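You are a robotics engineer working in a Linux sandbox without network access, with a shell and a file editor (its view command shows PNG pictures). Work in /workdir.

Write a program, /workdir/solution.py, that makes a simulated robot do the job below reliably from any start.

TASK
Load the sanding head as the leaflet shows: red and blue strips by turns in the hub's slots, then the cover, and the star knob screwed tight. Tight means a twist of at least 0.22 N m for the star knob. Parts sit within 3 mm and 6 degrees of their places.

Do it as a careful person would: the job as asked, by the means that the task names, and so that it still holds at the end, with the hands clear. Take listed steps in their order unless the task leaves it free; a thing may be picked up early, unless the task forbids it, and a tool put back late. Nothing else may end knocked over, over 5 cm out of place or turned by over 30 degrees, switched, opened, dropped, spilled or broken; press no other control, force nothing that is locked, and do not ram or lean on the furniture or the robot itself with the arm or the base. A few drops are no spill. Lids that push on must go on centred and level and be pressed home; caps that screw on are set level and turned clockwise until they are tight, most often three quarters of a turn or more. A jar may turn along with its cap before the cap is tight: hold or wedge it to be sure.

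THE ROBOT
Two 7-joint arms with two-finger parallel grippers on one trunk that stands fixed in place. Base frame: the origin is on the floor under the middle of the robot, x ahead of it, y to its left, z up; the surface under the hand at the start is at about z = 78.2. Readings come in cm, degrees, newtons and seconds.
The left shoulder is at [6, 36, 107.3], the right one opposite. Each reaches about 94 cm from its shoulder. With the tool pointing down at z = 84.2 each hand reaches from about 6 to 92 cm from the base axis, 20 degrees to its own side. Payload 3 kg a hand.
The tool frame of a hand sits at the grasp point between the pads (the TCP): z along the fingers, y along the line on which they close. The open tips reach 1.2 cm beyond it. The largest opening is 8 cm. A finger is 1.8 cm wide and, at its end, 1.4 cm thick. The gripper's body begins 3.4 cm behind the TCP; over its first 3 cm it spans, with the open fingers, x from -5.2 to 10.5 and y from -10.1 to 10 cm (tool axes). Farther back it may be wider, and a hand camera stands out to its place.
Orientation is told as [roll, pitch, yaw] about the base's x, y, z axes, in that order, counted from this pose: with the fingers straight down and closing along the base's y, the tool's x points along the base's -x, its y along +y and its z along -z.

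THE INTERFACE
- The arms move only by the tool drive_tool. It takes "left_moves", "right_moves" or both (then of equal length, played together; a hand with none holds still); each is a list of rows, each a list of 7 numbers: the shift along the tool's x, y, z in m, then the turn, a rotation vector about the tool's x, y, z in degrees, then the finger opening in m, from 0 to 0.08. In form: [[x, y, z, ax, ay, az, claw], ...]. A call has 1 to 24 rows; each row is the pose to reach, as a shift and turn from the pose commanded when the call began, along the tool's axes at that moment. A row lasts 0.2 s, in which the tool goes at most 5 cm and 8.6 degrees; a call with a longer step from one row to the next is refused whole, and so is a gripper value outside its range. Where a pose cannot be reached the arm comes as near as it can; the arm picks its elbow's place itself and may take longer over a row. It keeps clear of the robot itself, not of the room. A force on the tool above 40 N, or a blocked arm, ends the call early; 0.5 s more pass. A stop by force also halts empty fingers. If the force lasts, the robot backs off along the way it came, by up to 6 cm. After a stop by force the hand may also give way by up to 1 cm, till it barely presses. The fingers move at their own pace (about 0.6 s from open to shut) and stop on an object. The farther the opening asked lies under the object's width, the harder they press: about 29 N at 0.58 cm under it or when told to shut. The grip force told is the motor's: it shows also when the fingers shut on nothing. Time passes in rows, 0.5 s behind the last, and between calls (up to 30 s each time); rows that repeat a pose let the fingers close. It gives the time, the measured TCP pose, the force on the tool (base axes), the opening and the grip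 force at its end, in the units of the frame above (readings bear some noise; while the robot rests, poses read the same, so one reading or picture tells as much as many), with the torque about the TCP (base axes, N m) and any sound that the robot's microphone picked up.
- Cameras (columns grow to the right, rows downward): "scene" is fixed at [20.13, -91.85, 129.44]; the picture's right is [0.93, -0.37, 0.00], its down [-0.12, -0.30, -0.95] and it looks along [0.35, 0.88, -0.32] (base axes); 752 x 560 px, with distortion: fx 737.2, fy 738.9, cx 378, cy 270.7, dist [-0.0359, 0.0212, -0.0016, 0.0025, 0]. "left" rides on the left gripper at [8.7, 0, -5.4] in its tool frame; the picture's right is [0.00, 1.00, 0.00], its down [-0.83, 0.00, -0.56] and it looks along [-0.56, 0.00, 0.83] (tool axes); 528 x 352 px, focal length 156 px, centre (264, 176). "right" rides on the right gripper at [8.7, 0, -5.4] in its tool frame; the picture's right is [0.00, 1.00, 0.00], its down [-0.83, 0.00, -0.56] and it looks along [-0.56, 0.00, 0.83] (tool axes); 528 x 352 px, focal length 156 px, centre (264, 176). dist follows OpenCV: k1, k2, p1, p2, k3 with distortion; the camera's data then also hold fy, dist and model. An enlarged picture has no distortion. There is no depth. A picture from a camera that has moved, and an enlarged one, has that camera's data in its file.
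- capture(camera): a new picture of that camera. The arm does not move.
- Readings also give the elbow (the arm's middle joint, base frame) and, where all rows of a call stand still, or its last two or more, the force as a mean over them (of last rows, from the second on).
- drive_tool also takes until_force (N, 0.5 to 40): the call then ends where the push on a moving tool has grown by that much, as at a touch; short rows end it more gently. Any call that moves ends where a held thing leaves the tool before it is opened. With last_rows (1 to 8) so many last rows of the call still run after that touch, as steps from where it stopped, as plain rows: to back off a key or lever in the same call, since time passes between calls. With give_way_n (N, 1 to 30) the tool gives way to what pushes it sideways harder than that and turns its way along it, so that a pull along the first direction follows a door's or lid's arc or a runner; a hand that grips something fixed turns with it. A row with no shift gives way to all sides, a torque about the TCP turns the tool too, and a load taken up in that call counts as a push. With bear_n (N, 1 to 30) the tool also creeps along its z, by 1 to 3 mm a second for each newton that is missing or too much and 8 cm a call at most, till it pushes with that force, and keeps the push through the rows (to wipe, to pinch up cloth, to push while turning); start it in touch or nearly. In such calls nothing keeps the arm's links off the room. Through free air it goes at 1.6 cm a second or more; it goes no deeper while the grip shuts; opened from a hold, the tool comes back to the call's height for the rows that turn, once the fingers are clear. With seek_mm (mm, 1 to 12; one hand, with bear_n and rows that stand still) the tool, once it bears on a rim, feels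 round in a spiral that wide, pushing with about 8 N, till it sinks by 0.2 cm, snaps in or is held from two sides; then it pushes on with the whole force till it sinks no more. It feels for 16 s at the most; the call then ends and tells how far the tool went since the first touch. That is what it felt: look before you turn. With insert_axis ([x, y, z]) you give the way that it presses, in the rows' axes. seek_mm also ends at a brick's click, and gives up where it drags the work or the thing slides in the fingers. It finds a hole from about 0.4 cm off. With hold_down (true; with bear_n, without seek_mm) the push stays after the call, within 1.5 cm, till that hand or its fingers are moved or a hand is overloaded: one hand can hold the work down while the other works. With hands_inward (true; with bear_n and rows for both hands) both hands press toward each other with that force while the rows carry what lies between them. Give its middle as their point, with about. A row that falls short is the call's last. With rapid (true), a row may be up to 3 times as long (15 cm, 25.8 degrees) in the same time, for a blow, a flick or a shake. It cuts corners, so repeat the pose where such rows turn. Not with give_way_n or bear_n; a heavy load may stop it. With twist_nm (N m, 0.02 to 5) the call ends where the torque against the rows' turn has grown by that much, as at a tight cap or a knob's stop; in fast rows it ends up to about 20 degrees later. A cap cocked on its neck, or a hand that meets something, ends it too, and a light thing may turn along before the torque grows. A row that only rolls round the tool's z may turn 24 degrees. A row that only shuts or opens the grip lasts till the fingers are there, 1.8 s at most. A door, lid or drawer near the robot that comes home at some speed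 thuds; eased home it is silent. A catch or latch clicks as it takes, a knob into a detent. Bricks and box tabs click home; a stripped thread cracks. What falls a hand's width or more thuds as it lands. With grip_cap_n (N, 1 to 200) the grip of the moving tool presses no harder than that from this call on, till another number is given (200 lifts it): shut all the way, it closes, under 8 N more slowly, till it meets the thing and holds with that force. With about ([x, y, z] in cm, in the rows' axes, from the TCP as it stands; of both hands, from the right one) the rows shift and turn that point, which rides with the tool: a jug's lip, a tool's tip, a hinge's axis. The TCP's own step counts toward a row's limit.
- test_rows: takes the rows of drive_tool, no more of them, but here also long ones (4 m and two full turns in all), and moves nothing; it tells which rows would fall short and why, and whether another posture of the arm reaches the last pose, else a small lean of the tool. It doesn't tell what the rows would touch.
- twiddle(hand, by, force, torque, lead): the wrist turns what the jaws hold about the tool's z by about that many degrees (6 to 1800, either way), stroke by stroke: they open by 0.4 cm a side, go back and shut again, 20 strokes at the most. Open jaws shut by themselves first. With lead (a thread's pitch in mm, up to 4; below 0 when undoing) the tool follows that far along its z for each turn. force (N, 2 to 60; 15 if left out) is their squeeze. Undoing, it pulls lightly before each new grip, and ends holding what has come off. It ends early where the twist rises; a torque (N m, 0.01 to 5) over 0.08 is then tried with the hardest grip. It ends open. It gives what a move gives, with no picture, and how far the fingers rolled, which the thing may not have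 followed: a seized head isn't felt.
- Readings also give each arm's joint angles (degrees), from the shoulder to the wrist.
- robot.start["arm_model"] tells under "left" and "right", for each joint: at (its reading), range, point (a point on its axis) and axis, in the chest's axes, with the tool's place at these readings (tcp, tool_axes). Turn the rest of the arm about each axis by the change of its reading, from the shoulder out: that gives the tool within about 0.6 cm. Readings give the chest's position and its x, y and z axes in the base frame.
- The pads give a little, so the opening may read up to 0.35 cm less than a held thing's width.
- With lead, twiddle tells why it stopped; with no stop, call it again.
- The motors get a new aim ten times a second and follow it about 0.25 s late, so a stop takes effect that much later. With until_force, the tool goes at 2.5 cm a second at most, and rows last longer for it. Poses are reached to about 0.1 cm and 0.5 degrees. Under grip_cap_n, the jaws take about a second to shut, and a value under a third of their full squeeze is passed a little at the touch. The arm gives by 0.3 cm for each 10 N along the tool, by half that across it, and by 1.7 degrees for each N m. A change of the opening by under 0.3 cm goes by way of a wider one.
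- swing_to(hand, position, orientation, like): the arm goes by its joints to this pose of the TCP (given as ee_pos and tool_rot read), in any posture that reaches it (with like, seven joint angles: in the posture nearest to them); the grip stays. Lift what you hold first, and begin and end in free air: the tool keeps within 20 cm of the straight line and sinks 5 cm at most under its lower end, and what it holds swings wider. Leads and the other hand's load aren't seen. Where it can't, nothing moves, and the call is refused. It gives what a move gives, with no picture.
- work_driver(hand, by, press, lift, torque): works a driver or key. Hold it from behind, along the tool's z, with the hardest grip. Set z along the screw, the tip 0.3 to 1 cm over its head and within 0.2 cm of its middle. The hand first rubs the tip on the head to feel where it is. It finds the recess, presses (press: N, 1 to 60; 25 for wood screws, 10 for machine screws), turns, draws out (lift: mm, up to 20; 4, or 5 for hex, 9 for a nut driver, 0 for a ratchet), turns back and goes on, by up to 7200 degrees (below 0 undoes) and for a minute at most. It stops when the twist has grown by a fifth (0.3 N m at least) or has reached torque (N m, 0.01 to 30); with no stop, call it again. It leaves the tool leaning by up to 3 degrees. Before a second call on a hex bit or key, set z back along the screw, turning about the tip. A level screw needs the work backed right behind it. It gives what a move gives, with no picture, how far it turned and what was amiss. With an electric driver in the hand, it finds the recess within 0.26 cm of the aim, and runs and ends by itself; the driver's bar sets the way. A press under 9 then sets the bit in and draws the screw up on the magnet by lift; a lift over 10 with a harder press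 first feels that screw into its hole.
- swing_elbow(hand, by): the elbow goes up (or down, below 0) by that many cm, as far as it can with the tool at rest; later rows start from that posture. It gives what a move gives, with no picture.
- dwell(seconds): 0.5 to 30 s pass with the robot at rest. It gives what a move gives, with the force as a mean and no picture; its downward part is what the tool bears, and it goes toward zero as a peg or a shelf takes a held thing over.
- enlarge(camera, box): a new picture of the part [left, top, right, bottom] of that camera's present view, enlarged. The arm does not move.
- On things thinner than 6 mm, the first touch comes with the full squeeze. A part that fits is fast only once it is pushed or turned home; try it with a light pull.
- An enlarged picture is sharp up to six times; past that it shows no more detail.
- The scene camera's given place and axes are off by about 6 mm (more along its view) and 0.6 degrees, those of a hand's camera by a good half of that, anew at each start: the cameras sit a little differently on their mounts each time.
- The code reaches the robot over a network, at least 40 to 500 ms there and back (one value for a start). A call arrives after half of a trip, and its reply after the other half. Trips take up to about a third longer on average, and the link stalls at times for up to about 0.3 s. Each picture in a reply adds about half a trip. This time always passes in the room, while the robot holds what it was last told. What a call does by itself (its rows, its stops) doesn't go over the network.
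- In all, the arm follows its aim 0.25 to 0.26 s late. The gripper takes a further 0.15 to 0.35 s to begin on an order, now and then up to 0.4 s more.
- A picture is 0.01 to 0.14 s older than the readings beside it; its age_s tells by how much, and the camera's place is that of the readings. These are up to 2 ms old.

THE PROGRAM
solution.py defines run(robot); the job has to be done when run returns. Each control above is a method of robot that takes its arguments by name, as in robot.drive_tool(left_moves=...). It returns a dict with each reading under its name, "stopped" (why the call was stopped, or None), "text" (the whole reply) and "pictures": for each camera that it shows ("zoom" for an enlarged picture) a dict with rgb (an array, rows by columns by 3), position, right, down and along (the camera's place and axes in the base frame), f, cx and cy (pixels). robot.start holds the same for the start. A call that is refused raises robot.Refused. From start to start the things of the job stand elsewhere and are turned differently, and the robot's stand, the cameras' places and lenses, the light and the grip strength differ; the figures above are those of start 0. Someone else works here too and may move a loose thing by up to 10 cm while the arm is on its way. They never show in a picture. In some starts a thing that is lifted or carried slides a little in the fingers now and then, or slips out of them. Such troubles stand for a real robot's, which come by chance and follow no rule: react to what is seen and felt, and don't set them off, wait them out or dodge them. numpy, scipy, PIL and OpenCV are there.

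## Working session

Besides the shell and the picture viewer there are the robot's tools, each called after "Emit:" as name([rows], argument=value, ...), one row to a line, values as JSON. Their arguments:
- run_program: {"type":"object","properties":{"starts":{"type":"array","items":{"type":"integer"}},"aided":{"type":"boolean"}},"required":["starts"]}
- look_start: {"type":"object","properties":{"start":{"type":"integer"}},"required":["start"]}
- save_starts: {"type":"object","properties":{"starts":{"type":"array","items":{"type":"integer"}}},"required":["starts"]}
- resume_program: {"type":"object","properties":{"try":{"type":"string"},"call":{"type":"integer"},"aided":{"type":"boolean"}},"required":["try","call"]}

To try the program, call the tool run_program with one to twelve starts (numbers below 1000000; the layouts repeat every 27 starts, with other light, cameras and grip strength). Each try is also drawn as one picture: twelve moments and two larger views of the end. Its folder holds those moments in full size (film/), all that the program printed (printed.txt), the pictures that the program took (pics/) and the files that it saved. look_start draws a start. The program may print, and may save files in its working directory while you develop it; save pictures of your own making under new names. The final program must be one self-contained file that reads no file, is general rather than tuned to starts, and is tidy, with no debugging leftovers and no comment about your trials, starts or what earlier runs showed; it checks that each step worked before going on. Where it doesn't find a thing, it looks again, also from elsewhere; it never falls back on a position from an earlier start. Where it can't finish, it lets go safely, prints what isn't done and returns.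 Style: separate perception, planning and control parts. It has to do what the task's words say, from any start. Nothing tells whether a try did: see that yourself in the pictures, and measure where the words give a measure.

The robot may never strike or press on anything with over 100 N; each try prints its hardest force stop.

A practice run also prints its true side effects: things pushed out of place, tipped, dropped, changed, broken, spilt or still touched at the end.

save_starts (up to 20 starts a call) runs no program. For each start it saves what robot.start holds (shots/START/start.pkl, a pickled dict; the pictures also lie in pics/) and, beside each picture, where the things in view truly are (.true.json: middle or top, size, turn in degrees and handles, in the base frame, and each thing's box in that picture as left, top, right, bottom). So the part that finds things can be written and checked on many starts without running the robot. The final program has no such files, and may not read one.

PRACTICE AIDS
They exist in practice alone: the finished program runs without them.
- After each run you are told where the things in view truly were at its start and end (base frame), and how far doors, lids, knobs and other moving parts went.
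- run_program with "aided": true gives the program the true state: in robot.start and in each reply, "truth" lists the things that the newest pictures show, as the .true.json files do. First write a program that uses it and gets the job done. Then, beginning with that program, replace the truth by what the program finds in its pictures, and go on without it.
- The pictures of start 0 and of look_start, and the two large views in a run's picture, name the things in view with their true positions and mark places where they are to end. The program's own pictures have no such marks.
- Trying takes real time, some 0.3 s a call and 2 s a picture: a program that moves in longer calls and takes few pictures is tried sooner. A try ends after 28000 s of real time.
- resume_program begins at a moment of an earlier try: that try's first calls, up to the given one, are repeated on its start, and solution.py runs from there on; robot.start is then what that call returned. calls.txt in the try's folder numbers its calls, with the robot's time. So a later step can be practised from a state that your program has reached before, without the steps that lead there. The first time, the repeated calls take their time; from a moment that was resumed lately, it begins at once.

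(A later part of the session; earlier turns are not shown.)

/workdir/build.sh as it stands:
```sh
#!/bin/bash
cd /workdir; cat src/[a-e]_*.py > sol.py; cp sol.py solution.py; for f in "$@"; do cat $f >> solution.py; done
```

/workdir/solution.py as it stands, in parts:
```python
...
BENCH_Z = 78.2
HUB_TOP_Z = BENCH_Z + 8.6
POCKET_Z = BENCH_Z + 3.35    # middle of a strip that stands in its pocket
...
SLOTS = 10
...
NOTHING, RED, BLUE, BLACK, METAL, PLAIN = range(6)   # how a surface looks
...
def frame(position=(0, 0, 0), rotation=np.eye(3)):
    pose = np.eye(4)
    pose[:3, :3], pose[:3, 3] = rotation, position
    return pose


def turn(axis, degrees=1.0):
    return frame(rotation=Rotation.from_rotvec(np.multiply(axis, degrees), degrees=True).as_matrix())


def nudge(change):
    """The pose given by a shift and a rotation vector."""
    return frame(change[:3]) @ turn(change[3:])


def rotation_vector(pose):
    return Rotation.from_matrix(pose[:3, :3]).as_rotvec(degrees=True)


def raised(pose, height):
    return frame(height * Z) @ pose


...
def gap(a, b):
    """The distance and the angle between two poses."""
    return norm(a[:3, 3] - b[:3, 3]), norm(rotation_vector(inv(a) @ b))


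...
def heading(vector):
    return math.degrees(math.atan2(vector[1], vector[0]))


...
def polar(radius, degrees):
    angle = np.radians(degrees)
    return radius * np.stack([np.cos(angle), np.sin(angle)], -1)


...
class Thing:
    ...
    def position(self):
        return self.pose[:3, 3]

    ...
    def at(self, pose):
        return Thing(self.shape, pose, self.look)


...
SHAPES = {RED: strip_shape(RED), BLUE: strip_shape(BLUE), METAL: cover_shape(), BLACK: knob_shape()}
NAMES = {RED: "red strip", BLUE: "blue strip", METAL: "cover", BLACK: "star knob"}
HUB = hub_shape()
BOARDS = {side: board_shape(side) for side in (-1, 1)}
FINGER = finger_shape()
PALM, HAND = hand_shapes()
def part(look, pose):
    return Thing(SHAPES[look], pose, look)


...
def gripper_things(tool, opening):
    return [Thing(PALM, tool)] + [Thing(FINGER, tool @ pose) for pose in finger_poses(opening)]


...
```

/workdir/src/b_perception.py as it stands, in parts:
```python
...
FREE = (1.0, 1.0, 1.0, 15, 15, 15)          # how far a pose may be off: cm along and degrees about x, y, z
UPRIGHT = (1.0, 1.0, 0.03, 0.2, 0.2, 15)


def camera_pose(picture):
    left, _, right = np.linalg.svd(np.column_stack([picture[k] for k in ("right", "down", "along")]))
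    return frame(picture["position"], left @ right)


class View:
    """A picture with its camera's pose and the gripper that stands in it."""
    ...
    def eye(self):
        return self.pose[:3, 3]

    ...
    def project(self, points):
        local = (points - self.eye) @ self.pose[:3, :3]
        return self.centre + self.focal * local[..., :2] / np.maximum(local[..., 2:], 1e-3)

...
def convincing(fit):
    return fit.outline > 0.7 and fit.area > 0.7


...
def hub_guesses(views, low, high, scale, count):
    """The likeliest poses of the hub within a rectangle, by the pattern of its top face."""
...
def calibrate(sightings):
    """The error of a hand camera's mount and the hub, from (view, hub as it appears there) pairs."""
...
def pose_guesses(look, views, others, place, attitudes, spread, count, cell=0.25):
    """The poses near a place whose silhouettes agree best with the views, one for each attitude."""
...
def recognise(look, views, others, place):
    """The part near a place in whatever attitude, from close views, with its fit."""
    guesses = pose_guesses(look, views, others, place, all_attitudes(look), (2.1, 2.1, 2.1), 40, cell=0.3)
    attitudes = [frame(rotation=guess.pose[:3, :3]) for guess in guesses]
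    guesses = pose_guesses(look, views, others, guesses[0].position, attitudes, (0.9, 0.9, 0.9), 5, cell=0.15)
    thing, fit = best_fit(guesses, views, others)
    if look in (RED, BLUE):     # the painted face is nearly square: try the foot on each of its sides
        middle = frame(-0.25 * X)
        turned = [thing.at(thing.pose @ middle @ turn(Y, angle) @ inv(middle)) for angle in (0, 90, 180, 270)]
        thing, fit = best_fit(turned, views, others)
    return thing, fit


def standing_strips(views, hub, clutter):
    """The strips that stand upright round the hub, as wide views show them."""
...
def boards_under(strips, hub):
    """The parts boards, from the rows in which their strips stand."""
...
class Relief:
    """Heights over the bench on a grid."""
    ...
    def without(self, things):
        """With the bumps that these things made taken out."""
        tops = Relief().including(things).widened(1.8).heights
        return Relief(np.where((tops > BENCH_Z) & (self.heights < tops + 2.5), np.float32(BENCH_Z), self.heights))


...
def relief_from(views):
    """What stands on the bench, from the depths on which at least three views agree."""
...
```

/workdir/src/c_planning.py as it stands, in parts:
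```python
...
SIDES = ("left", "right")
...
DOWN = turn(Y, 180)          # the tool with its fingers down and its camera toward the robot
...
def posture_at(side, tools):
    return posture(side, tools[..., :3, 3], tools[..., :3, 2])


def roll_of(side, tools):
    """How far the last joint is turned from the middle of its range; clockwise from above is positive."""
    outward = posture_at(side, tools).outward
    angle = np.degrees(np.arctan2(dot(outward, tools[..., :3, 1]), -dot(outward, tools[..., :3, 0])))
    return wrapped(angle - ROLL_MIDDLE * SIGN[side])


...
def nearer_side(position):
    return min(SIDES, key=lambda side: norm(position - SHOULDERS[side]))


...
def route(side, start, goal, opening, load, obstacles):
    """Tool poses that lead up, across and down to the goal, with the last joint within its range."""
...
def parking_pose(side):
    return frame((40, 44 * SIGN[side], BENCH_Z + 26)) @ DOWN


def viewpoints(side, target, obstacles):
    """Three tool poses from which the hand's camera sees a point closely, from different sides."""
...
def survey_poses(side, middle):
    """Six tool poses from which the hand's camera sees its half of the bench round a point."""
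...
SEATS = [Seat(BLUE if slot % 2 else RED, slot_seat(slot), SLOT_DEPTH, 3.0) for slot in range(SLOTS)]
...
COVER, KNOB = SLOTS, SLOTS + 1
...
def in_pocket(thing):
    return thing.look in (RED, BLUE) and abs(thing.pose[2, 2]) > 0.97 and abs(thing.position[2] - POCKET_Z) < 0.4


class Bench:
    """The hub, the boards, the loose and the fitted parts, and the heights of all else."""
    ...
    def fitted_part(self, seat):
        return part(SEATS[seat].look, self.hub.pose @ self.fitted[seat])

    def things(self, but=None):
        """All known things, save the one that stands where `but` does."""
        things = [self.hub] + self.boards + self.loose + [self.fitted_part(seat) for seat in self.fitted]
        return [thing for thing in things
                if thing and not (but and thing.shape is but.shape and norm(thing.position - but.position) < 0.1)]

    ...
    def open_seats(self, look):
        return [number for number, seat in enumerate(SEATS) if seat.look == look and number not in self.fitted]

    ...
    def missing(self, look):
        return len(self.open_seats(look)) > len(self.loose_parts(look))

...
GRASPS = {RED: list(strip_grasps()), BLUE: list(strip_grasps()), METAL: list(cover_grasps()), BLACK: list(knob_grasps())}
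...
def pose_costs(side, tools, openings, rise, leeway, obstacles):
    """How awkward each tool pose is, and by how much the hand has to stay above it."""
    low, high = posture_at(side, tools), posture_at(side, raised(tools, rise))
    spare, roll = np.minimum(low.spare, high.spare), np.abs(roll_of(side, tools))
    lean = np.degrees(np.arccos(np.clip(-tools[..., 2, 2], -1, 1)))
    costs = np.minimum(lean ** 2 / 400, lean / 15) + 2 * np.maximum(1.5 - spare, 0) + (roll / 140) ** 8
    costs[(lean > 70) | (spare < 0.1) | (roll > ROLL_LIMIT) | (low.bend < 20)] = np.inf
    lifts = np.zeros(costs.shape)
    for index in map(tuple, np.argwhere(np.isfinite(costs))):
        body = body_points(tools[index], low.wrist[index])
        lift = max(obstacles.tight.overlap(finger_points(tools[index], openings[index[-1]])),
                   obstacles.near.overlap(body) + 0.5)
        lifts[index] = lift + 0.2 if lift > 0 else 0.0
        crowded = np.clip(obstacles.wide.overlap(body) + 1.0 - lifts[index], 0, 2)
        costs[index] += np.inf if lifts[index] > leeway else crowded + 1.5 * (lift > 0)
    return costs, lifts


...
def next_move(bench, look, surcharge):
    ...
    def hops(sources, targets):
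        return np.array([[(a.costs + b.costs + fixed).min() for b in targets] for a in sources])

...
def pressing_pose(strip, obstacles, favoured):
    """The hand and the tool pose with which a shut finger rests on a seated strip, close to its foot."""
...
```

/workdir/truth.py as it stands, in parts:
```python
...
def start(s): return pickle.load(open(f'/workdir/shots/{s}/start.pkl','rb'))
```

```bash
cd /workdir; cat > src/d_control.py <<'E'


# =============================================================================
# Control: moving, gripping and taking pictures with one arm
# =============================================================================

ROWS_PER_CALL = 24
FULL_OPENING = 8.0


class Setback(Exception):
    """A step did not work out; the job looks again and plans anew."""


def between(start, goal, pace, turn_pace=7.0):
    """Poses along the straight way to the goal, one for each row."""
    step = inv(start) @ goal
    change = np.r_[step[:3, 3], rotation_vector(step)]
    count = max(1, math.ceil(max(norm(change[:3]) / pace, norm(change[3:]) / turn_pace)))
    return [start @ nudge(change * (k + 1) / count) for k in range(count)]


class Arm:
    """One arm with its gripper and camera. Moves count from the measured pose, so errors do not add up."""

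    def __init__(self, robot, side):
        self.robot, self.side = robot, side
        self._read(robot.start)
        self.lens = View(robot.start["pictures"][side])
        self.mount = inv(self.pose) @ self.lens.pose
        self.mount_error = np.eye(4)
        self.opening = min(self.width, FULL_OPENING)
        self.load = None             # the held part, with its pose in the tool's frame

    def _read(self, reply):
        position, angles, self.width, self.force, self.moment = (
            reply[f"{self.side}_{name}"] for name in ("ee_pos", "tool_rot", "width", "force", "moment"))
        self.pose = frame(position, Rotation.from_euler("xyz", angles, degrees=True).as_matrix()) @ DOWN

    @property
    def held(self):
        return self.load.at(self.pose @ self.load.pose)

    def play(self, poses, **options):
        """Run through the poses, a row each. Gives the robot's reason if it stopped early."""
        for first in range(0, len(poses), ROWS_PER_CALL):
            steps = inv(self.pose) @ np.array(poses[first:first + ROWS_PER_CALL])
            rows = [np.r_[step[:3, 3] / 100, rotation_vector(step), self.opening / 100].tolist() for step in steps]
            reply = self.robot.drive_tool(**{f"{self.side}_moves": rows}, **options)
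            self._read(reply)
            if self.load and (self.width < 0.3 or "left the tool" in (reply["stopped"] or "")):
                lost, self.load = self.load, None
                raise Setback(f"the {NAMES[lost.look]} slipped out of the fingers")
            if reply["stopped"]:
                return reply["stopped"]
            distance, angle = gap(self.pose, poses[first + len(rows) - 1])
            if not options and (distance > 0.8 or angle > 1.5):
                raise Setback(f"the {self.side} arm fell short by {distance:.1f} cm and {angle:.0f} degrees")
        return None

    def glide(self, *goals, pace=3.0):
        """Move through free air along straight lines."""
        poses = [self.pose]
        for goal in goals:
            poses += between(poses[-1], goal, pace)
        stopped = self.play(poses[1:] + poses[-1:])
        if stopped:
            raise Setback(f"the {self.side} arm was stopped: {stopped}")

    def travel(self, goal, obstacles):
        self.glide(*route(self.side, self.pose, goal, max(self.opening, self.width), self.load, obstacles), pace=3.5)

    def settle(self, goal):
        """Move to a pose close by, and take out what friction in the joints leaves over."""
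        for _ in range(3):
            self.glide(goal, pace=1.5)
            distance, angle = gap(self.pose, goal)
            if distance < 0.04 and angle < 0.3:
                break

    def rise(self, height):
        self.glide(raised(self.pose, height), pace=1.0)

    def feel_to(self, goal, pace, force):
        """Move toward a pose until the tool meets something; tells whether it did."""
        return self.play(between(self.pose, goal, pace) + [goal], until_force=force) is not None

    def open_to(self, opening):
        self.load, self.opening = None, opening
        self.play([self.pose] * 2)

    def look(self, points=None):
        """A view by the hand's camera: the whole picture, or enlarged so that it just takes in these points."""
        if points is None:
            picture = self.robot.capture(camera=self.side)["pictures"][self.side]
        else:
            self.lens.pose = self.pose @ self.mount @ self.mount_error
            pixels = np.clip(self.lens.project(points), 8, self.lens.size - 8)
            box = np.r_[pixels.min(0) - 8, pixels.max(0) + 8].astype(int).tolist()
            picture = self.robot.enlarge(camera=self.side, box=box)["pictures"]["zoom"]
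        self.pose = camera_pose(picture) @ inv(self.mount)
        return View(picture, self.mount_error, gripper_things(self.pose, self.width))
E
cat > src/e_job.py <<'E'


# =============================================================================
# The job
# =============================================================================

ORDER = (RED, BLUE, METAL, BLACK)
HOVER = 4.5                  # the hand looks at a part from this far above its grasp
TIGHT_NM = 0.36              # well over the 0.22 N m that count as tight


def round_about(point, radius):
    return point + np.column_stack([polar(radius, np.arange(0, 360, 30)), np.zeros(12)])


class Job:
    def __init__(self, robot):
        self.robot = robot
        self.arms = {side: Arm(robot, side) for side in SIDES}
        self.bench = Bench()
        self.surcharges = {look: np.zeros((len(SIDES), len(GRASPS[look]))) for look in ORDER}
        self.tight = False

    # ---- Arms ----------------------------------------------------------------

    def park(self, arm):
        if gap(arm.pose, parking_pose(arm.side))[0] > 2:
            arm.travel(parking_pose(arm.side), self.bench.obstacles())

    def engage(self, side):
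        """The arm on this side, with the other one out of its way."""
        for arm in self.arms.values():
            if arm.side != side:
                self.park(arm)
        return self.arms[side]

    # ---- Looking -------------------------------------------------------------

    def views_round(self, side, point, radius):
        arm, obstacles = self.engage(side), self.bench.obstacles()
        poses = viewpoints(side, point, obstacles)
        arm.opening = FULL_OPENING
        for pose in poses[::-1] if roll_of(side, arm.pose) > 0 else poses:
            arm.travel(pose, obstacles)
            yield arm.look(round_about(point, radius))

    def wide_views(self, middle, sides=SIDES):
        views, obstacles = [], self.bench.obstacles()
        for side in sides:
            arm = self.engage(side)
            arm.opening = FULL_OPENING
            for pose in survey_poses(side, middle):
                arm.travel(pose, obstacles)
                views.append(arm.look())
        return views

    def calibrate_on_hub(self, side):
        """Measure the hub and the error of this hand's camera together; tells whether the hub is there."""
        middle, sightings = self.bench.hub.position, []
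        for view in self.views_round(side, middle, 5.5):
            hub, fit = best_fit(hub_guesses([view], middle[:2] - 3, middle[:2] + 3, 10, 1), [view], [], LEVEL)
            if fit.outline < 0.6:
                return False
            sightings.append((view, hub))
        self.arms[side].mount_error, self.bench.hub, _ = calibrate(sightings)
        return True

    def find_hub(self):
        views = [View(self.robot.start["pictures"][side]) for side in SIDES]
        for ahead in (60, 72, 50):
            for self.bench.hub in hub_guesses(views, (40, -40), (90, 40), 5, 2):
                if all(self.calibrate_on_hub(side) for side in SIDES[::-1]):
                    return
            views = self.wide_views((ahead, 0))
        raise Setback("the hub was not found")

    def survey(self):
        """Find the strips, the boards, the cover and the knob, and the heights of all else."""
        bench = self.bench
        views = self.wide_views(bench.hub.position)
        relief = relief_from(views)
        bench.loose = standing_strips(views, bench.hub, Relief())
        bench.boards = boards_under(bench.loose, bench.hub)
        bench.clutter = relief.without(bench.things())
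        for look in ORDER[::-1]:
            self.seek(look, views)

    def seek(self, look, views):
        """Look closely wherever the wide views hint at a missing part."""
        bench = self.bench
        if not bench.missing(look):
            return
        middle = bench.hub.position[:2]
        heights = BENCH_Z + np.array([0.8, 1.6, 2.5, 3.5, 5.0, 7.0, 9.3])
        places = likely_places(look, views, bench.things(), bench.clutter, middle - (36, 50), middle + (22, 50), heights)
        for place in places[:5]:
            close = list(self.views_round(nearer_side(place), place, 6.0))
            thing, fit = recognise(look, close, bench.things(), place)
            if convincing(fit):
                bench.loose.append(thing)
                bench.clutter = bench.clutter.without([thing])
            if not bench.missing(look):
                return

    def search(self, look):
        """Find a missing part, if need be from other places."""
        for shift in (0, -14, 5):
            if self.bench.missing(look):
                self.seek(look, self.wide_views(self.bench.hub.position + shift * X))

    def track_hub(self, view, extra=()):
        """Bring the hub's pose up to date from a view of its face, or of the cover on it."""
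        bench = self.bench
        mark = bench.fitted_part(COVER) if COVER in bench.fitted else bench.hub
        seen, fit = best_fit([mark], [view], bench.things(but=mark) + list(extra), (1, 1, 0.03, 0.1, 0.1, 5))
        if fit.outline < 0.6:
            raise Setback("the hub is not where it was")
        spin = heading(seen.pose[:3, 0]) - heading(mark.pose[:3, 0]) if mark is bench.hub else 0
        yaw = heading(bench.hub.pose[:3, 0]) + spin
        bench.hub = bench.hub.at(frame((*seen.position[:2], HUB_TOP_Z)) @ turn(Z, yaw))

    def track_load(self, arm, view):
        """Bring the held part's pose in the fingers up to date."""
        seen, fit = best_fit([arm.held], [view], self.bench.things(), (0.3, 0.05, 0.3, 0.3, 1.0, 0.3), arm.pose)
        if convincing(fit):
            arm.load = seen.at(inv(arm.pose) @ seen.pose)

    # ---- Taking a part up and putting it down ----------------------------------

    def pick(self, arm, move):
        bench, grasp = self.bench, move.grasp
        thing = move.thing.at(move.start)
        arm.opening = grasp.opening
        arm.travel(raised(thing.pose @ grasp.tool, HOVER), bench.obstacles())
        bench.loose.remove(move.thing)
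        axes = frame(thing.position) @ turn(Z, heading(arm.pose[:3, 1]))
        thing, fit = best_fit([thing], [arm.look(thing.corners)], bench.things(), (1, 1, 0.03, 0.3, 2, 15), axes)
        if not convincing(fit):
            raise Setback(f"the {NAMES[thing.look]} is not where it was")
        if in_pocket(thing) and all(norm(pose[:3, 3] - thing.position) > 2 for pose in bench.pockets):
            bench.pockets.append(frame((*thing.position[:2], POCKET_Z)) @ turn(Z, heading(thing.pose[:3, 0])))
        tool = thing.pose @ grasp.tool
        arm.settle(raised(tool, 2.6))
        if arm.feel_to(tool, 0.4, 6.0) and arm.pose[2, 3] > tool[2, 3] + 0.3:
            arm.rise(HOVER)
            raise Setback(f"the fingers met something above the {NAMES[thing.look]}")
        arm.settle(tool)
        arm.open_to(0.0)
        if abs(arm.width - grasp.width) > 0.35:
            arm.open_to(grasp.opening)
            arm.rise(HOVER)
            raise Setback(f"the fingers did not close on the {NAMES[thing.look]}")
        arm.load = thing.at(inv(grasp.tool))
        arm.rise(2.5)

    def aim(self, arm, move):
        """Look at the held part and its seat; gives the tool pose at which the part would sit there."""
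        seat, goal = move.place.seat, move.goal
        if seat is None:
            self.track_load(arm, arm.look(arm.held.corners))
        else:
            view = arm.look(np.concatenate([arm.held.corners, round_about(self.bench.hub.position, 3.6)]))
            self.track_load(arm, view)
            self.track_hub(view, [arm.held])
            seated = self.bench.hub.pose @ SEATS[seat].pose
            goal = seated if seat < SLOTS else frame(seated[:3, 3], goal[:3, :3])
        return goal @ inv(arm.load.pose)

    def put(self, arm, move):
        place = move.place
        arm.travel(raised(move.goal @ move.grasp.tool, place.depth + (1.0 if place.seat in (COVER, KNOB) else 3.3)),
                   self.bench.obstacles())
        tool = self.aim(arm, move)
        for shift in [(0, 0), (0, 0), *polar(0.13, np.array([0, 180, 90, 270]))]:
            arm.glide(raised(tool, place.depth + 0.7), pace=1.5)
            tool = frame((*shift, 0)) @ self.aim(arm, move)
            arm.settle(raised(tool, place.depth + 0.25))
            arm.feel_to(raised(tool, max(place.depth - 0.8, -0.3)), 0.1, 4.0)
            if arm.pose[2, 3] - tool[2, 3] < max(place.depth - 0.5, 0.3):
                break
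        else:
            raise Setback(f"the {NAMES[arm.load.look]} does not go in")
        if place.depth > 1:
            arm.feel_to(raised(tool, move.lift or 0.4), 0.4, 10.0)
            if not move.lift:
                arm.feel_to(raised(tool, -0.3), 0.12, 5.0)

    def let_go(self, arm, move):
        thing = arm.held
        arm.open_to(move.grasp.opening)
        arm.rise(HOVER)
        if move.place.seat is None:
            self.bench.loose.append(thing.at(move.goal))
        else:
            self.bench.fitted[move.place.seat] = inv(self.bench.hub.pose) @ thing.pose

    def check_seat(self, arm, seat):
        """See how far above its seat a fitted part stands."""
        bench, thing = self.bench, self.bench.fitted_part(seat)
        seated = thing.at(bench.hub.pose @ SEATS[seat].pose)
        view = arm.look(np.concatenate([thing.corners, seated.corners, round_about(bench.hub.position, 3.6)]))
        del bench.fitted[seat]
        guesses = [seated.at(raised(seated.pose, height)) for height in np.arange(0, thing.position[2] - seated.position[2] + 0.6, 0.5)]
        seen, fit = best_fit(guesses, [view], bench.things(), (0.03, 0.03, 0.5, 0.3, 0.3, 2))
        if not convincing(fit):
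            raise Setback(f"the {NAMES[thing.look]} is not in its seat")
        height = seen.position[2] - seated.position[2]
        bench.fitted[seat] = raised(SEATS[seat].pose, height if height > 0.15 else 0)
        return height

    def press_home(self, arm, seat):
        bench = self.bench
        for _ in range(3):
            height = self.check_seat(arm, seat)
            if height < 0.15:
                return
            strip = bench.fitted_part(seat)
            side, tool = pressing_pose(strip.at(bench.hub.pose @ SEATS[seat].pose), bench.obstacles(but=strip), arm.side)
            arm = self.engage(side)
            arm.opening = 0.0
            arm.travel(raised(tool, height + 1.0), bench.obstacles())
            arm.feel_to(raised(tool, -0.3), 0.2, 12.0)
            arm.rise(HOVER)

    # ---- The knob --------------------------------------------------------------

    def screw_tight(self, arm, move):
        for _ in range(20):
            stroke = 125 - roll_of(arm.side, arm.pose)
            poses = [arm.pose @ turn(Z, angle) for angle in np.arange(12, stroke, 12)]
            if poses and arm.play(poses, bear_n=5, twist_nm=0.15):
                break
            knob = arm.load
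            arm.open_to(move.grasp.opening)
            arm.play([arm.pose @ turn(Z, -angle) for angle in range(20, 241, 20)])
            arm.open_to(0.0)
            arm.load = knob

    # ---- All in order ------------------------------------------------------------

    def fit_all(self, look):
        for _ in range(3 * len(self.bench.open_seats(look)) + 6):
            if not self.bench.open_seats(look):
                return
            move = None
            try:
                self.search(look)
                move = next_move(self.bench, look, self.surcharges[look])
                if move is None:
                    break
                arm = self.engage(move.side)
                self.pick(arm, move)
                self.put(arm, move)
                if move.place.seat == KNOB:
                    self.screw_tight(arm, move)
                self.let_go(arm, move)
                if move.place.seat not in (None, KNOB):
                    self.press_home(arm, move.place.seat)
            except Setback as setback:
                print(f"Setback: {setback}.")
        raise Setback(f"no way was found to fit the {NAMES[look]}")

    def work(self):
        self.find_hub()
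        self.survey()
        for look in ORDER:
            self.fit_all(look)

    def finish(self):
        for arm in self.arms.values():
            self.park(arm)


def run(robot):
    job = Job(robot)
    try:
        job.work()
    except (Setback, robot.Refused) as reason:
        print(f"Giving up: {reason}.")
    job.finish()
E
python3 - <<'E'
s=open('/workdir/src/b_perception.py').read()
s=s.replace("UPRIGHT = (1.0, 1.0, 0.03, 0.2, 0.2, 15)","UPRIGHT = (1.0, 1.0, 0.03, 0.2, 0.2, 15)\nLEVEL = (1.0, 1.0, 1.0, 1, 1, 10)")
s=s.replace("return fit.outline > 0.7 and fit.area > 0.7","return fit.outline > 0.55 and fit.area > 0.5")
s=s.replace('''    thing, fit = best_fit(guesses, views, others)
    if look in''','''    if look == METAL:           # its silhouette hardly tells which face is up
        guesses = [guess for flip in (0, 180) for guess in pose_guesses(
            look, views, others, guesses[0].position, [attitudes[0] @ turn(X, flip), turn(X, flip)],
            (0.9, 0.9, 1.8), 2, cell=0.15)]
    thing, fit = best_fit(guesses, views, others)
    if look in''')
open('/workdir/src/b_perception.py','w').write(s)
s=open('/workdir/src/c_planning.py').read()
s=s.replace('''        return np.array([[(a.costs + b.costs + fixed).min() for b in targets] for a in sources])''','''        return np.array([[(a.costs + b.costs + fixed).min() + gap(a.place.poses[0], b.place.poses[0])[0] / 30
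                          for b in targets] for a in sources])''')
s=s.replace("+ 2 * np.maximum(1.5 - spare, 0) + (roll / 140) ** 8","+ 3 * np.exp(-spare) + np.exp(-spare / 10) + (roll / 140) ** 8")
open('/workdir/src/c_planning.py','w').write(s)
E
cat > hook.py <<'E'


# ---- development hook (not part of the final program) ----
import pickle as _pk, time as _tm, sys as _sy, traceback as _tb, io as _io
np.set_printoptions(precision=2, suppress=True, linewidth=170)
_LOG = open('log.txt', 'w'); _T0 = _tm.time(); _S = dict(n=0, t=0, truth=None); _REC = []
_SH = {'hub': HUB, 'finger': FINGER, 'palm': PALM, **{f's{k}': v for k, v in SHAPES.items()}, **{f'b{k}': v for k, v in BOARDS.items()}}
class _P(_pk.Pickler):
    def persistent_id(self, o):
        if isinstance(o, Shape): return [k for k, v in _SH.items() if v is o][0]
    def reducer_override(self, o):
        if isinstance(o, View): return dict, ([('_', 'View')] + [(k, v) for k, v in o.__dict__.items() if k not in ('lab', 'tones')],)
        if isinstance(o, Thing): return dict, ([('_', 'Thing')] + list(o.__dict__.items()),)
        if isinstance(o, Relief): return dict, ([('_', 'Relief'), ('heights', o.heights.astype(np.float16))],)
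        if isinstance(o, tuple) and hasattr(o, '_fields'): return dict, ([('_', type(o).__name__)] + list(o._asdict().items()),)
        return NotImplemented
def _L(*a): print(f"[{_S['n']} t{_S['t']:.0f} r{_tm.time()-_T0:.0f}]", *a, file=_LOG, flush=True)
def _D(t): return f"{'hub' if t.shape is HUB else NAMES[t.look][:4]} {t.position} yaw {heading(t.pose[:3,0]):.1f} tilt {np.degrees(np.arccos(np.clip(t.pose[2,2],-1,1))):.1f}"
_print = print
def print(*a, **k):
    if 'file' not in k: _print(f"[{_S['n']}]", '>>>', *a, file=_LOG, flush=True); a = (f"[{_S['n']}]",) + a
    _print(*a, **k)
def _true(t):
    name = 'slotted hub' if t.shape is HUB else {RED: 'red', BLUE: 'blue', METAL: 'cover', BLACK: 'knob'}[t.look]
    T = _S['truth']; T = T.get('things') if isinstance(T, dict) else T
    c = [x for x in T or [] if name in x['name']]
    if not c: return ''
    x = min(c, key=lambda x: norm(x['centre'] - t.position)); return f" | err {t.position - x['centre']} true yaw {x['yaw']} tilt {x['tilt']}"
_bf = best_fit
def best_fit(guesses, views, others, slack=FREE, about=None):
    t, f = _bf(guesses, views, others, slack, about); who = _sy._getframe(1).f_code.co_name
    if who not in ('standing_strips',):
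        _REC.append(('fit', who, _S['n'], guesses, views, list(others), slack, about, t, _S['truth']))
        d = min((gap(g.pose, t.pose) for g in guesses))
        _L(f'  #{len(_REC)-1} {who}', _D(t), '(%.2f %.2f %.2f)' % tuple(f), 'moved %.2f %.1f' % d + _true(t))
    return t, f
_lp = likely_places
def likely_places(*a):
    r = _lp(*a); _REC.append(('places', '', _S['n'], a, _S['truth'])); _L(f'  #{len(_REC)-1} places', a[0], np.round(r[:8], 1).tolist()); return r
_rc = recognise
def recognise(*a):
    _REC.append(('recognise', '', _S['n'], a, _S['truth'])); _L(f'  #{len(_REC)-1} recognise'); return _rc(*a)
_nm = next_move
def next_move(bench, look, sur):
    _REC.append(('plan', '', _S['n'], {k: (v.copy() if isinstance(v, (list, dict)) else v) for k, v in bench.__dict__.items()}, look, {s: a.mount_error for s, a in _S['job'].arms.items()}))
    m = _nm(bench, look, sur)
    if m:
        g = m.grasp; t0 = m.start @ g.tool; t1 = m.goal @ g.tool; ln = lambda t: np.degrees(np.arccos(-t[2, 2].clip(-1, 1)))
        _L(f"PLAN #{len(_REC)-1} {m.side} w{g.width:.1f} c{g.cost} {_D(m.thing)} -> {m.place.seat if m.place.seat is not None else m.goal[:3,3].round(1)} lean {ln(t0):.0f}/{ln(t1):.0f} lift {m.lift:.1f} spare {posture_at(m.side,t0).spare:.1f}/{posture_at(m.side,t1).spare:.1f} roll {roll_of(m.side,t0):.0f}/{roll_of(m.side,t1):.0f}")
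    else: _L(f'PLAN #{len(_REC)-1} none')
    return m
class _Robot:
    def __init__(s, r): s._r = r; s.start = r.start; s.Refused = r.Refused
    def __getattr__(s, name):
        def call(**k):
            try: o = getattr(s._r, name)(**k)
            except s.Refused as e: _L('REFUSED', name, e); raise
            _S['n'] += 1; _S['t'] = o.get('time_s', _S['t'])
            if o.get('truth'): _S['truth'] = o['truth']
            if name not in ('enlarge', 'capture'):
                side = k.get('hand') or ('left' if 'left_moves' in k else 'right'); f = _sy._getframe(1); who = []
                L = f.f_locals; err = ''
                if 'poses' in L and 'rows' in L:
                    goal = L['poses'][L['first'] + len(L['rows']) - 1]; err = np.array(o[side + '_ee_pos']) - goal[:3, 3]
                while f and f.f_code.co_name not in ('work', 'fit_all', 'run'): who.append(f.f_code.co_name); f = f.f_back
                _L('   ', '<'.join(who[1:4]), side[0], len(k.get(side + '_moves', [])), o[side + '_ee_pos'], 'e', err, 'w', o[side + '_width'], 'F', o[side + '_force'], 'M', o[side + '_moment'], 'q7 %.0f elb %.0f' % (o[side + '_joint angles'][6], o[side + '_elbow'][2]), (o['stopped'] or '')[:50], 'SHORT' if 'out of reach' in o['text'] else '', ' '.join(l for l in o['text'].splitlines() if 'sound' in l.lower() or 'thud' in l or 'click' in l or 'crack' in l or 'felt' in l))
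            return o
        return call
_ji = Job.__init__
def _init(self, robot): _ji(self, robot); _S['job'] = self
Job.__init__ = _init
_run = run
def run(robot):
    try: _run(_Robot(robot))
    except Exception: print(_tb.format_exc()[-1200:])
    _L('mounts', [(s, a.mount_error[:3, 3], rotation_vector(a.mount_error)) for s, a in _S['job'].arms.items()])
    print('calls', _S['n'], 'robot s', _S['t'], 'real s', round(_tm.time() - _T0))
    with open('rec.pkl', 'wb') as f: _P(f).dump(_REC)
E
./build.sh hook.py; python3 -c "
import ast;ast.parse(open('solution.py').read())"; df -h /workdir | tail -1
```

```text
/dev/vda        252G  1.6G   80G   2% /
```

Emit:
run_program(starts=[2,3], aided=true)

```text
start 2: the program ran to its end; ended at 1492 s after 813 calls; force stops 0; side effects: none; picture: runs/008_start2/film.png
truly, at the start (base frame, cm): red sanding strip middle [62.0, 15.3, 81.6], turned -84.0 degrees; blue sanding strip middle [66.5, 15.8, 81.6], turned -84.0 degrees; red sanding strip middle [75.7, 16.8, 81.6], turned -84.0 degrees; blue sanding strip middle [71.1, 16.3, 81.6], turned -84.0 degrees; red sanding strip middle [63.1, -16.2, 81.6], turned -101.0 degrees; blue sanding strip middle [80.3, 17.3, 81.6], turned -84.0 degrees; red sanding strip middle [67.6, -17.1, 81.6], turned -101.0 degrees; blue sanding strip middle [58.6, -15.3, 81.6], turned -101.0 degrees; red sanding strip middle [72.1, -18.1, 81.6], turned -101.0 degrees; blue sanding strip middle [76.6, -19.0, 81.6], turned -101.0 degrees; hub cover middle [63.1, 24.1, 79.9], turned -103.0 degrees; star knob middle [62.7, -24.0, 80.4], turned 49.0 degrees; parts board middle [66.7, -21.6, 79.3], turned -101.0 degrees; parts board middle [70.6, 20.8, 79.3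], turned -84.0 degrees; slotted hub middle [67.5, 0.0, 83.8], turned -90.0 degrees; rough wooden holder middle [63.5, 42.0, 81.4], turned -160.0 degrees
truly, at the end (base frame, cm): red sanding strip middle [62.5, -1.7, 84.2], turned -162.0 degrees; blue sanding strip middle [62.5, 1.6, 84.2], turned 162.0 degrees; red sanding strip middle [70.6, 4.3, 84.2], turned 54.0 degrees; blue sanding strip middle [52.9, 3.4, 78.6], turned -4.0 degrees; red sanding strip middle [64.4, 4.3, 84.2], turned 126.0 degrees; blue sanding strip middle [67.5, 5.3, 84.2], turned 90.0 degrees; red sanding strip middle [67.5, -5.3, 84.2], turned -90.0 degrees; blue sanding strip middle [64.4, -4.3, 84.2], turned -126.0 degrees; red sanding strip middle [72.6, -1.6, 84.2], turned -18.0 degrees; blue sanding strip middle [76.6, -19.0, 81.6], turned -101.0 degrees; hub cover middle [63.0, 24.1, 79.9], turned -103.0 degrees; star knob middle [62.7, -24.0, 80.4], turned 49.0 degrees; rough wooden holder middle [63.5, 42.0, 81.4], turned -160.0 degrees; speed dial middle [68.9, -46.8, 80.7], turned to 90.0 degrees (shut 0.0, open 180.0); rough wooden holder middle [72.0, 44.0, 81.4], turned -162.0 degrees; rough wooden holder middle [70.0, 59.0, 81.4], turned -110.0 degrees
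truly, parts that move: grinder switch slides from 0 (shut) to 12 (open) mm: -0 at the start, -0 to -0 on the way, -0 at the end; speed dial turns from 0 (shut) to 180 (open) degrees: 90 at the start, 90 to 90 on the way, 90 at the end; sanding pad turns from 0 (shut) to 360 (open) degrees: -0 at the start, -0 to -0 on the way, -0 at the end; spindle lock button slides from 0 (shut) to 4 (open) mm: -0 at the start, -0 to -0 on the way, -0 at the end
[108] Setback: the red strip is not in its seat.
[171] Setback: the red strip is not in its seat.
[379] Setback: the blue strip is not in its seat.
[612] Setback: the blue strip does not go in.
[812] Giving up: no way was found to fit the blue strip.
[813] calls 813 robot s 1491.7 real s 1609

start 3: the program ran to its end; ended at 157 s after 51 calls; force stops 0; side effects: none; picture: runs/008_start3/film.png
truly, at the start (base frame, cm): red sanding strip middle [68.9, 15.4, 81.6], turned -84.0 degrees; blue sanding strip middle [73.5, 15.9, 81.6], turned -84.0 degrees; red sanding strip middle [82.6, 16.8, 81.6], turned -84.0 degrees; blue sanding strip middle [78.1, 16.4, 81.6], turned -84.0 degrees; red sanding strip middle [74.3, -15.5, 81.6], turned -95.0 degrees; blue sanding strip middle [87.2, 17.3, 81.6], turned -84.0 degrees; red sanding strip middle [78.9, -15.9, 81.6], turned -95.0 degrees; blue sanding strip middle [69.7, -15.1, 81.6], turned -95.0 degrees; red sanding strip middle [83.5, -16.4, 81.6], turned -95.0 degrees; blue sanding strip middle [88.1, -16.8, 81.6], turned -95.0 degrees; hub cover middle [73.0, 25.4, 79.9], turned 174.0 degrees; star knob middle [71.5, -28.8, 80.4], turned 53.0 degrees; parts board middle [77.6, 20.8, 79.3], turned -84.0 degrees; parts board middle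 [78.5, -20.4, 79.3], turned -95.0 degrees; rough wooden holder middle [73.5, 42.0, 81.4], turned -160.0 degrees; slotted hub middle [77.5, 0.0, 83.8], turned -90.0 degrees
truly, at the end (base frame, cm): red sanding strip middle [68.9, 15.4, 81.6], turned -84.0 degrees; blue sanding strip middle [73.5, 15.9, 81.6], turned -84.0 degrees; red sanding strip middle [82.6, 16.8, 81.6], turned -84.0 degrees; blue sanding strip middle [78.1, 16.4, 81.6], turned -84.0 degrees; red sanding strip middle [74.3, -15.5, 81.6], turned -95.0 degrees; blue sanding strip middle [87.2, 17.3, 81.6], turned -84.0 degrees; red sanding strip middle [78.9, -15.9, 81.6], turned -95.0 degrees; blue sanding strip middle [69.7, -15.1, 81.6], turned -95.0 degrees; red sanding strip middle [83.5, -16.4, 81.6], turned -95.0 degrees; blue sanding strip middle [88.1, -16.8, 81.6], turned -95.0 degrees; hub cover middle [73.0, 25.4, 79.9], turned 174.0 degrees; star knob middle [71.5, -28.8, 80.4], turned 53.0 degrees; rough wooden holder middle [73.5, 42.0, 81.4], turned -160.0 degrees
truly, parts that move: grinder switch slides from 0 (shut) to 12 (open) mm: -0 at the start, -0 to -0 on the way, -0 at the end; speed dial turns from 0 (shut) to 180 (open) degrees: 90 at the start, 90 to 90 on the way, 90 at the end; sanding pad turns from 0 (shut) to 360 (open) degrees: -0 at the start, -0 to -0 on the way, -0 at the end
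[49] Giving up: the right arm fell short by 1.4 cm and 10 degrees.
[51] calls 51 robot s 157.0 real s 149
```

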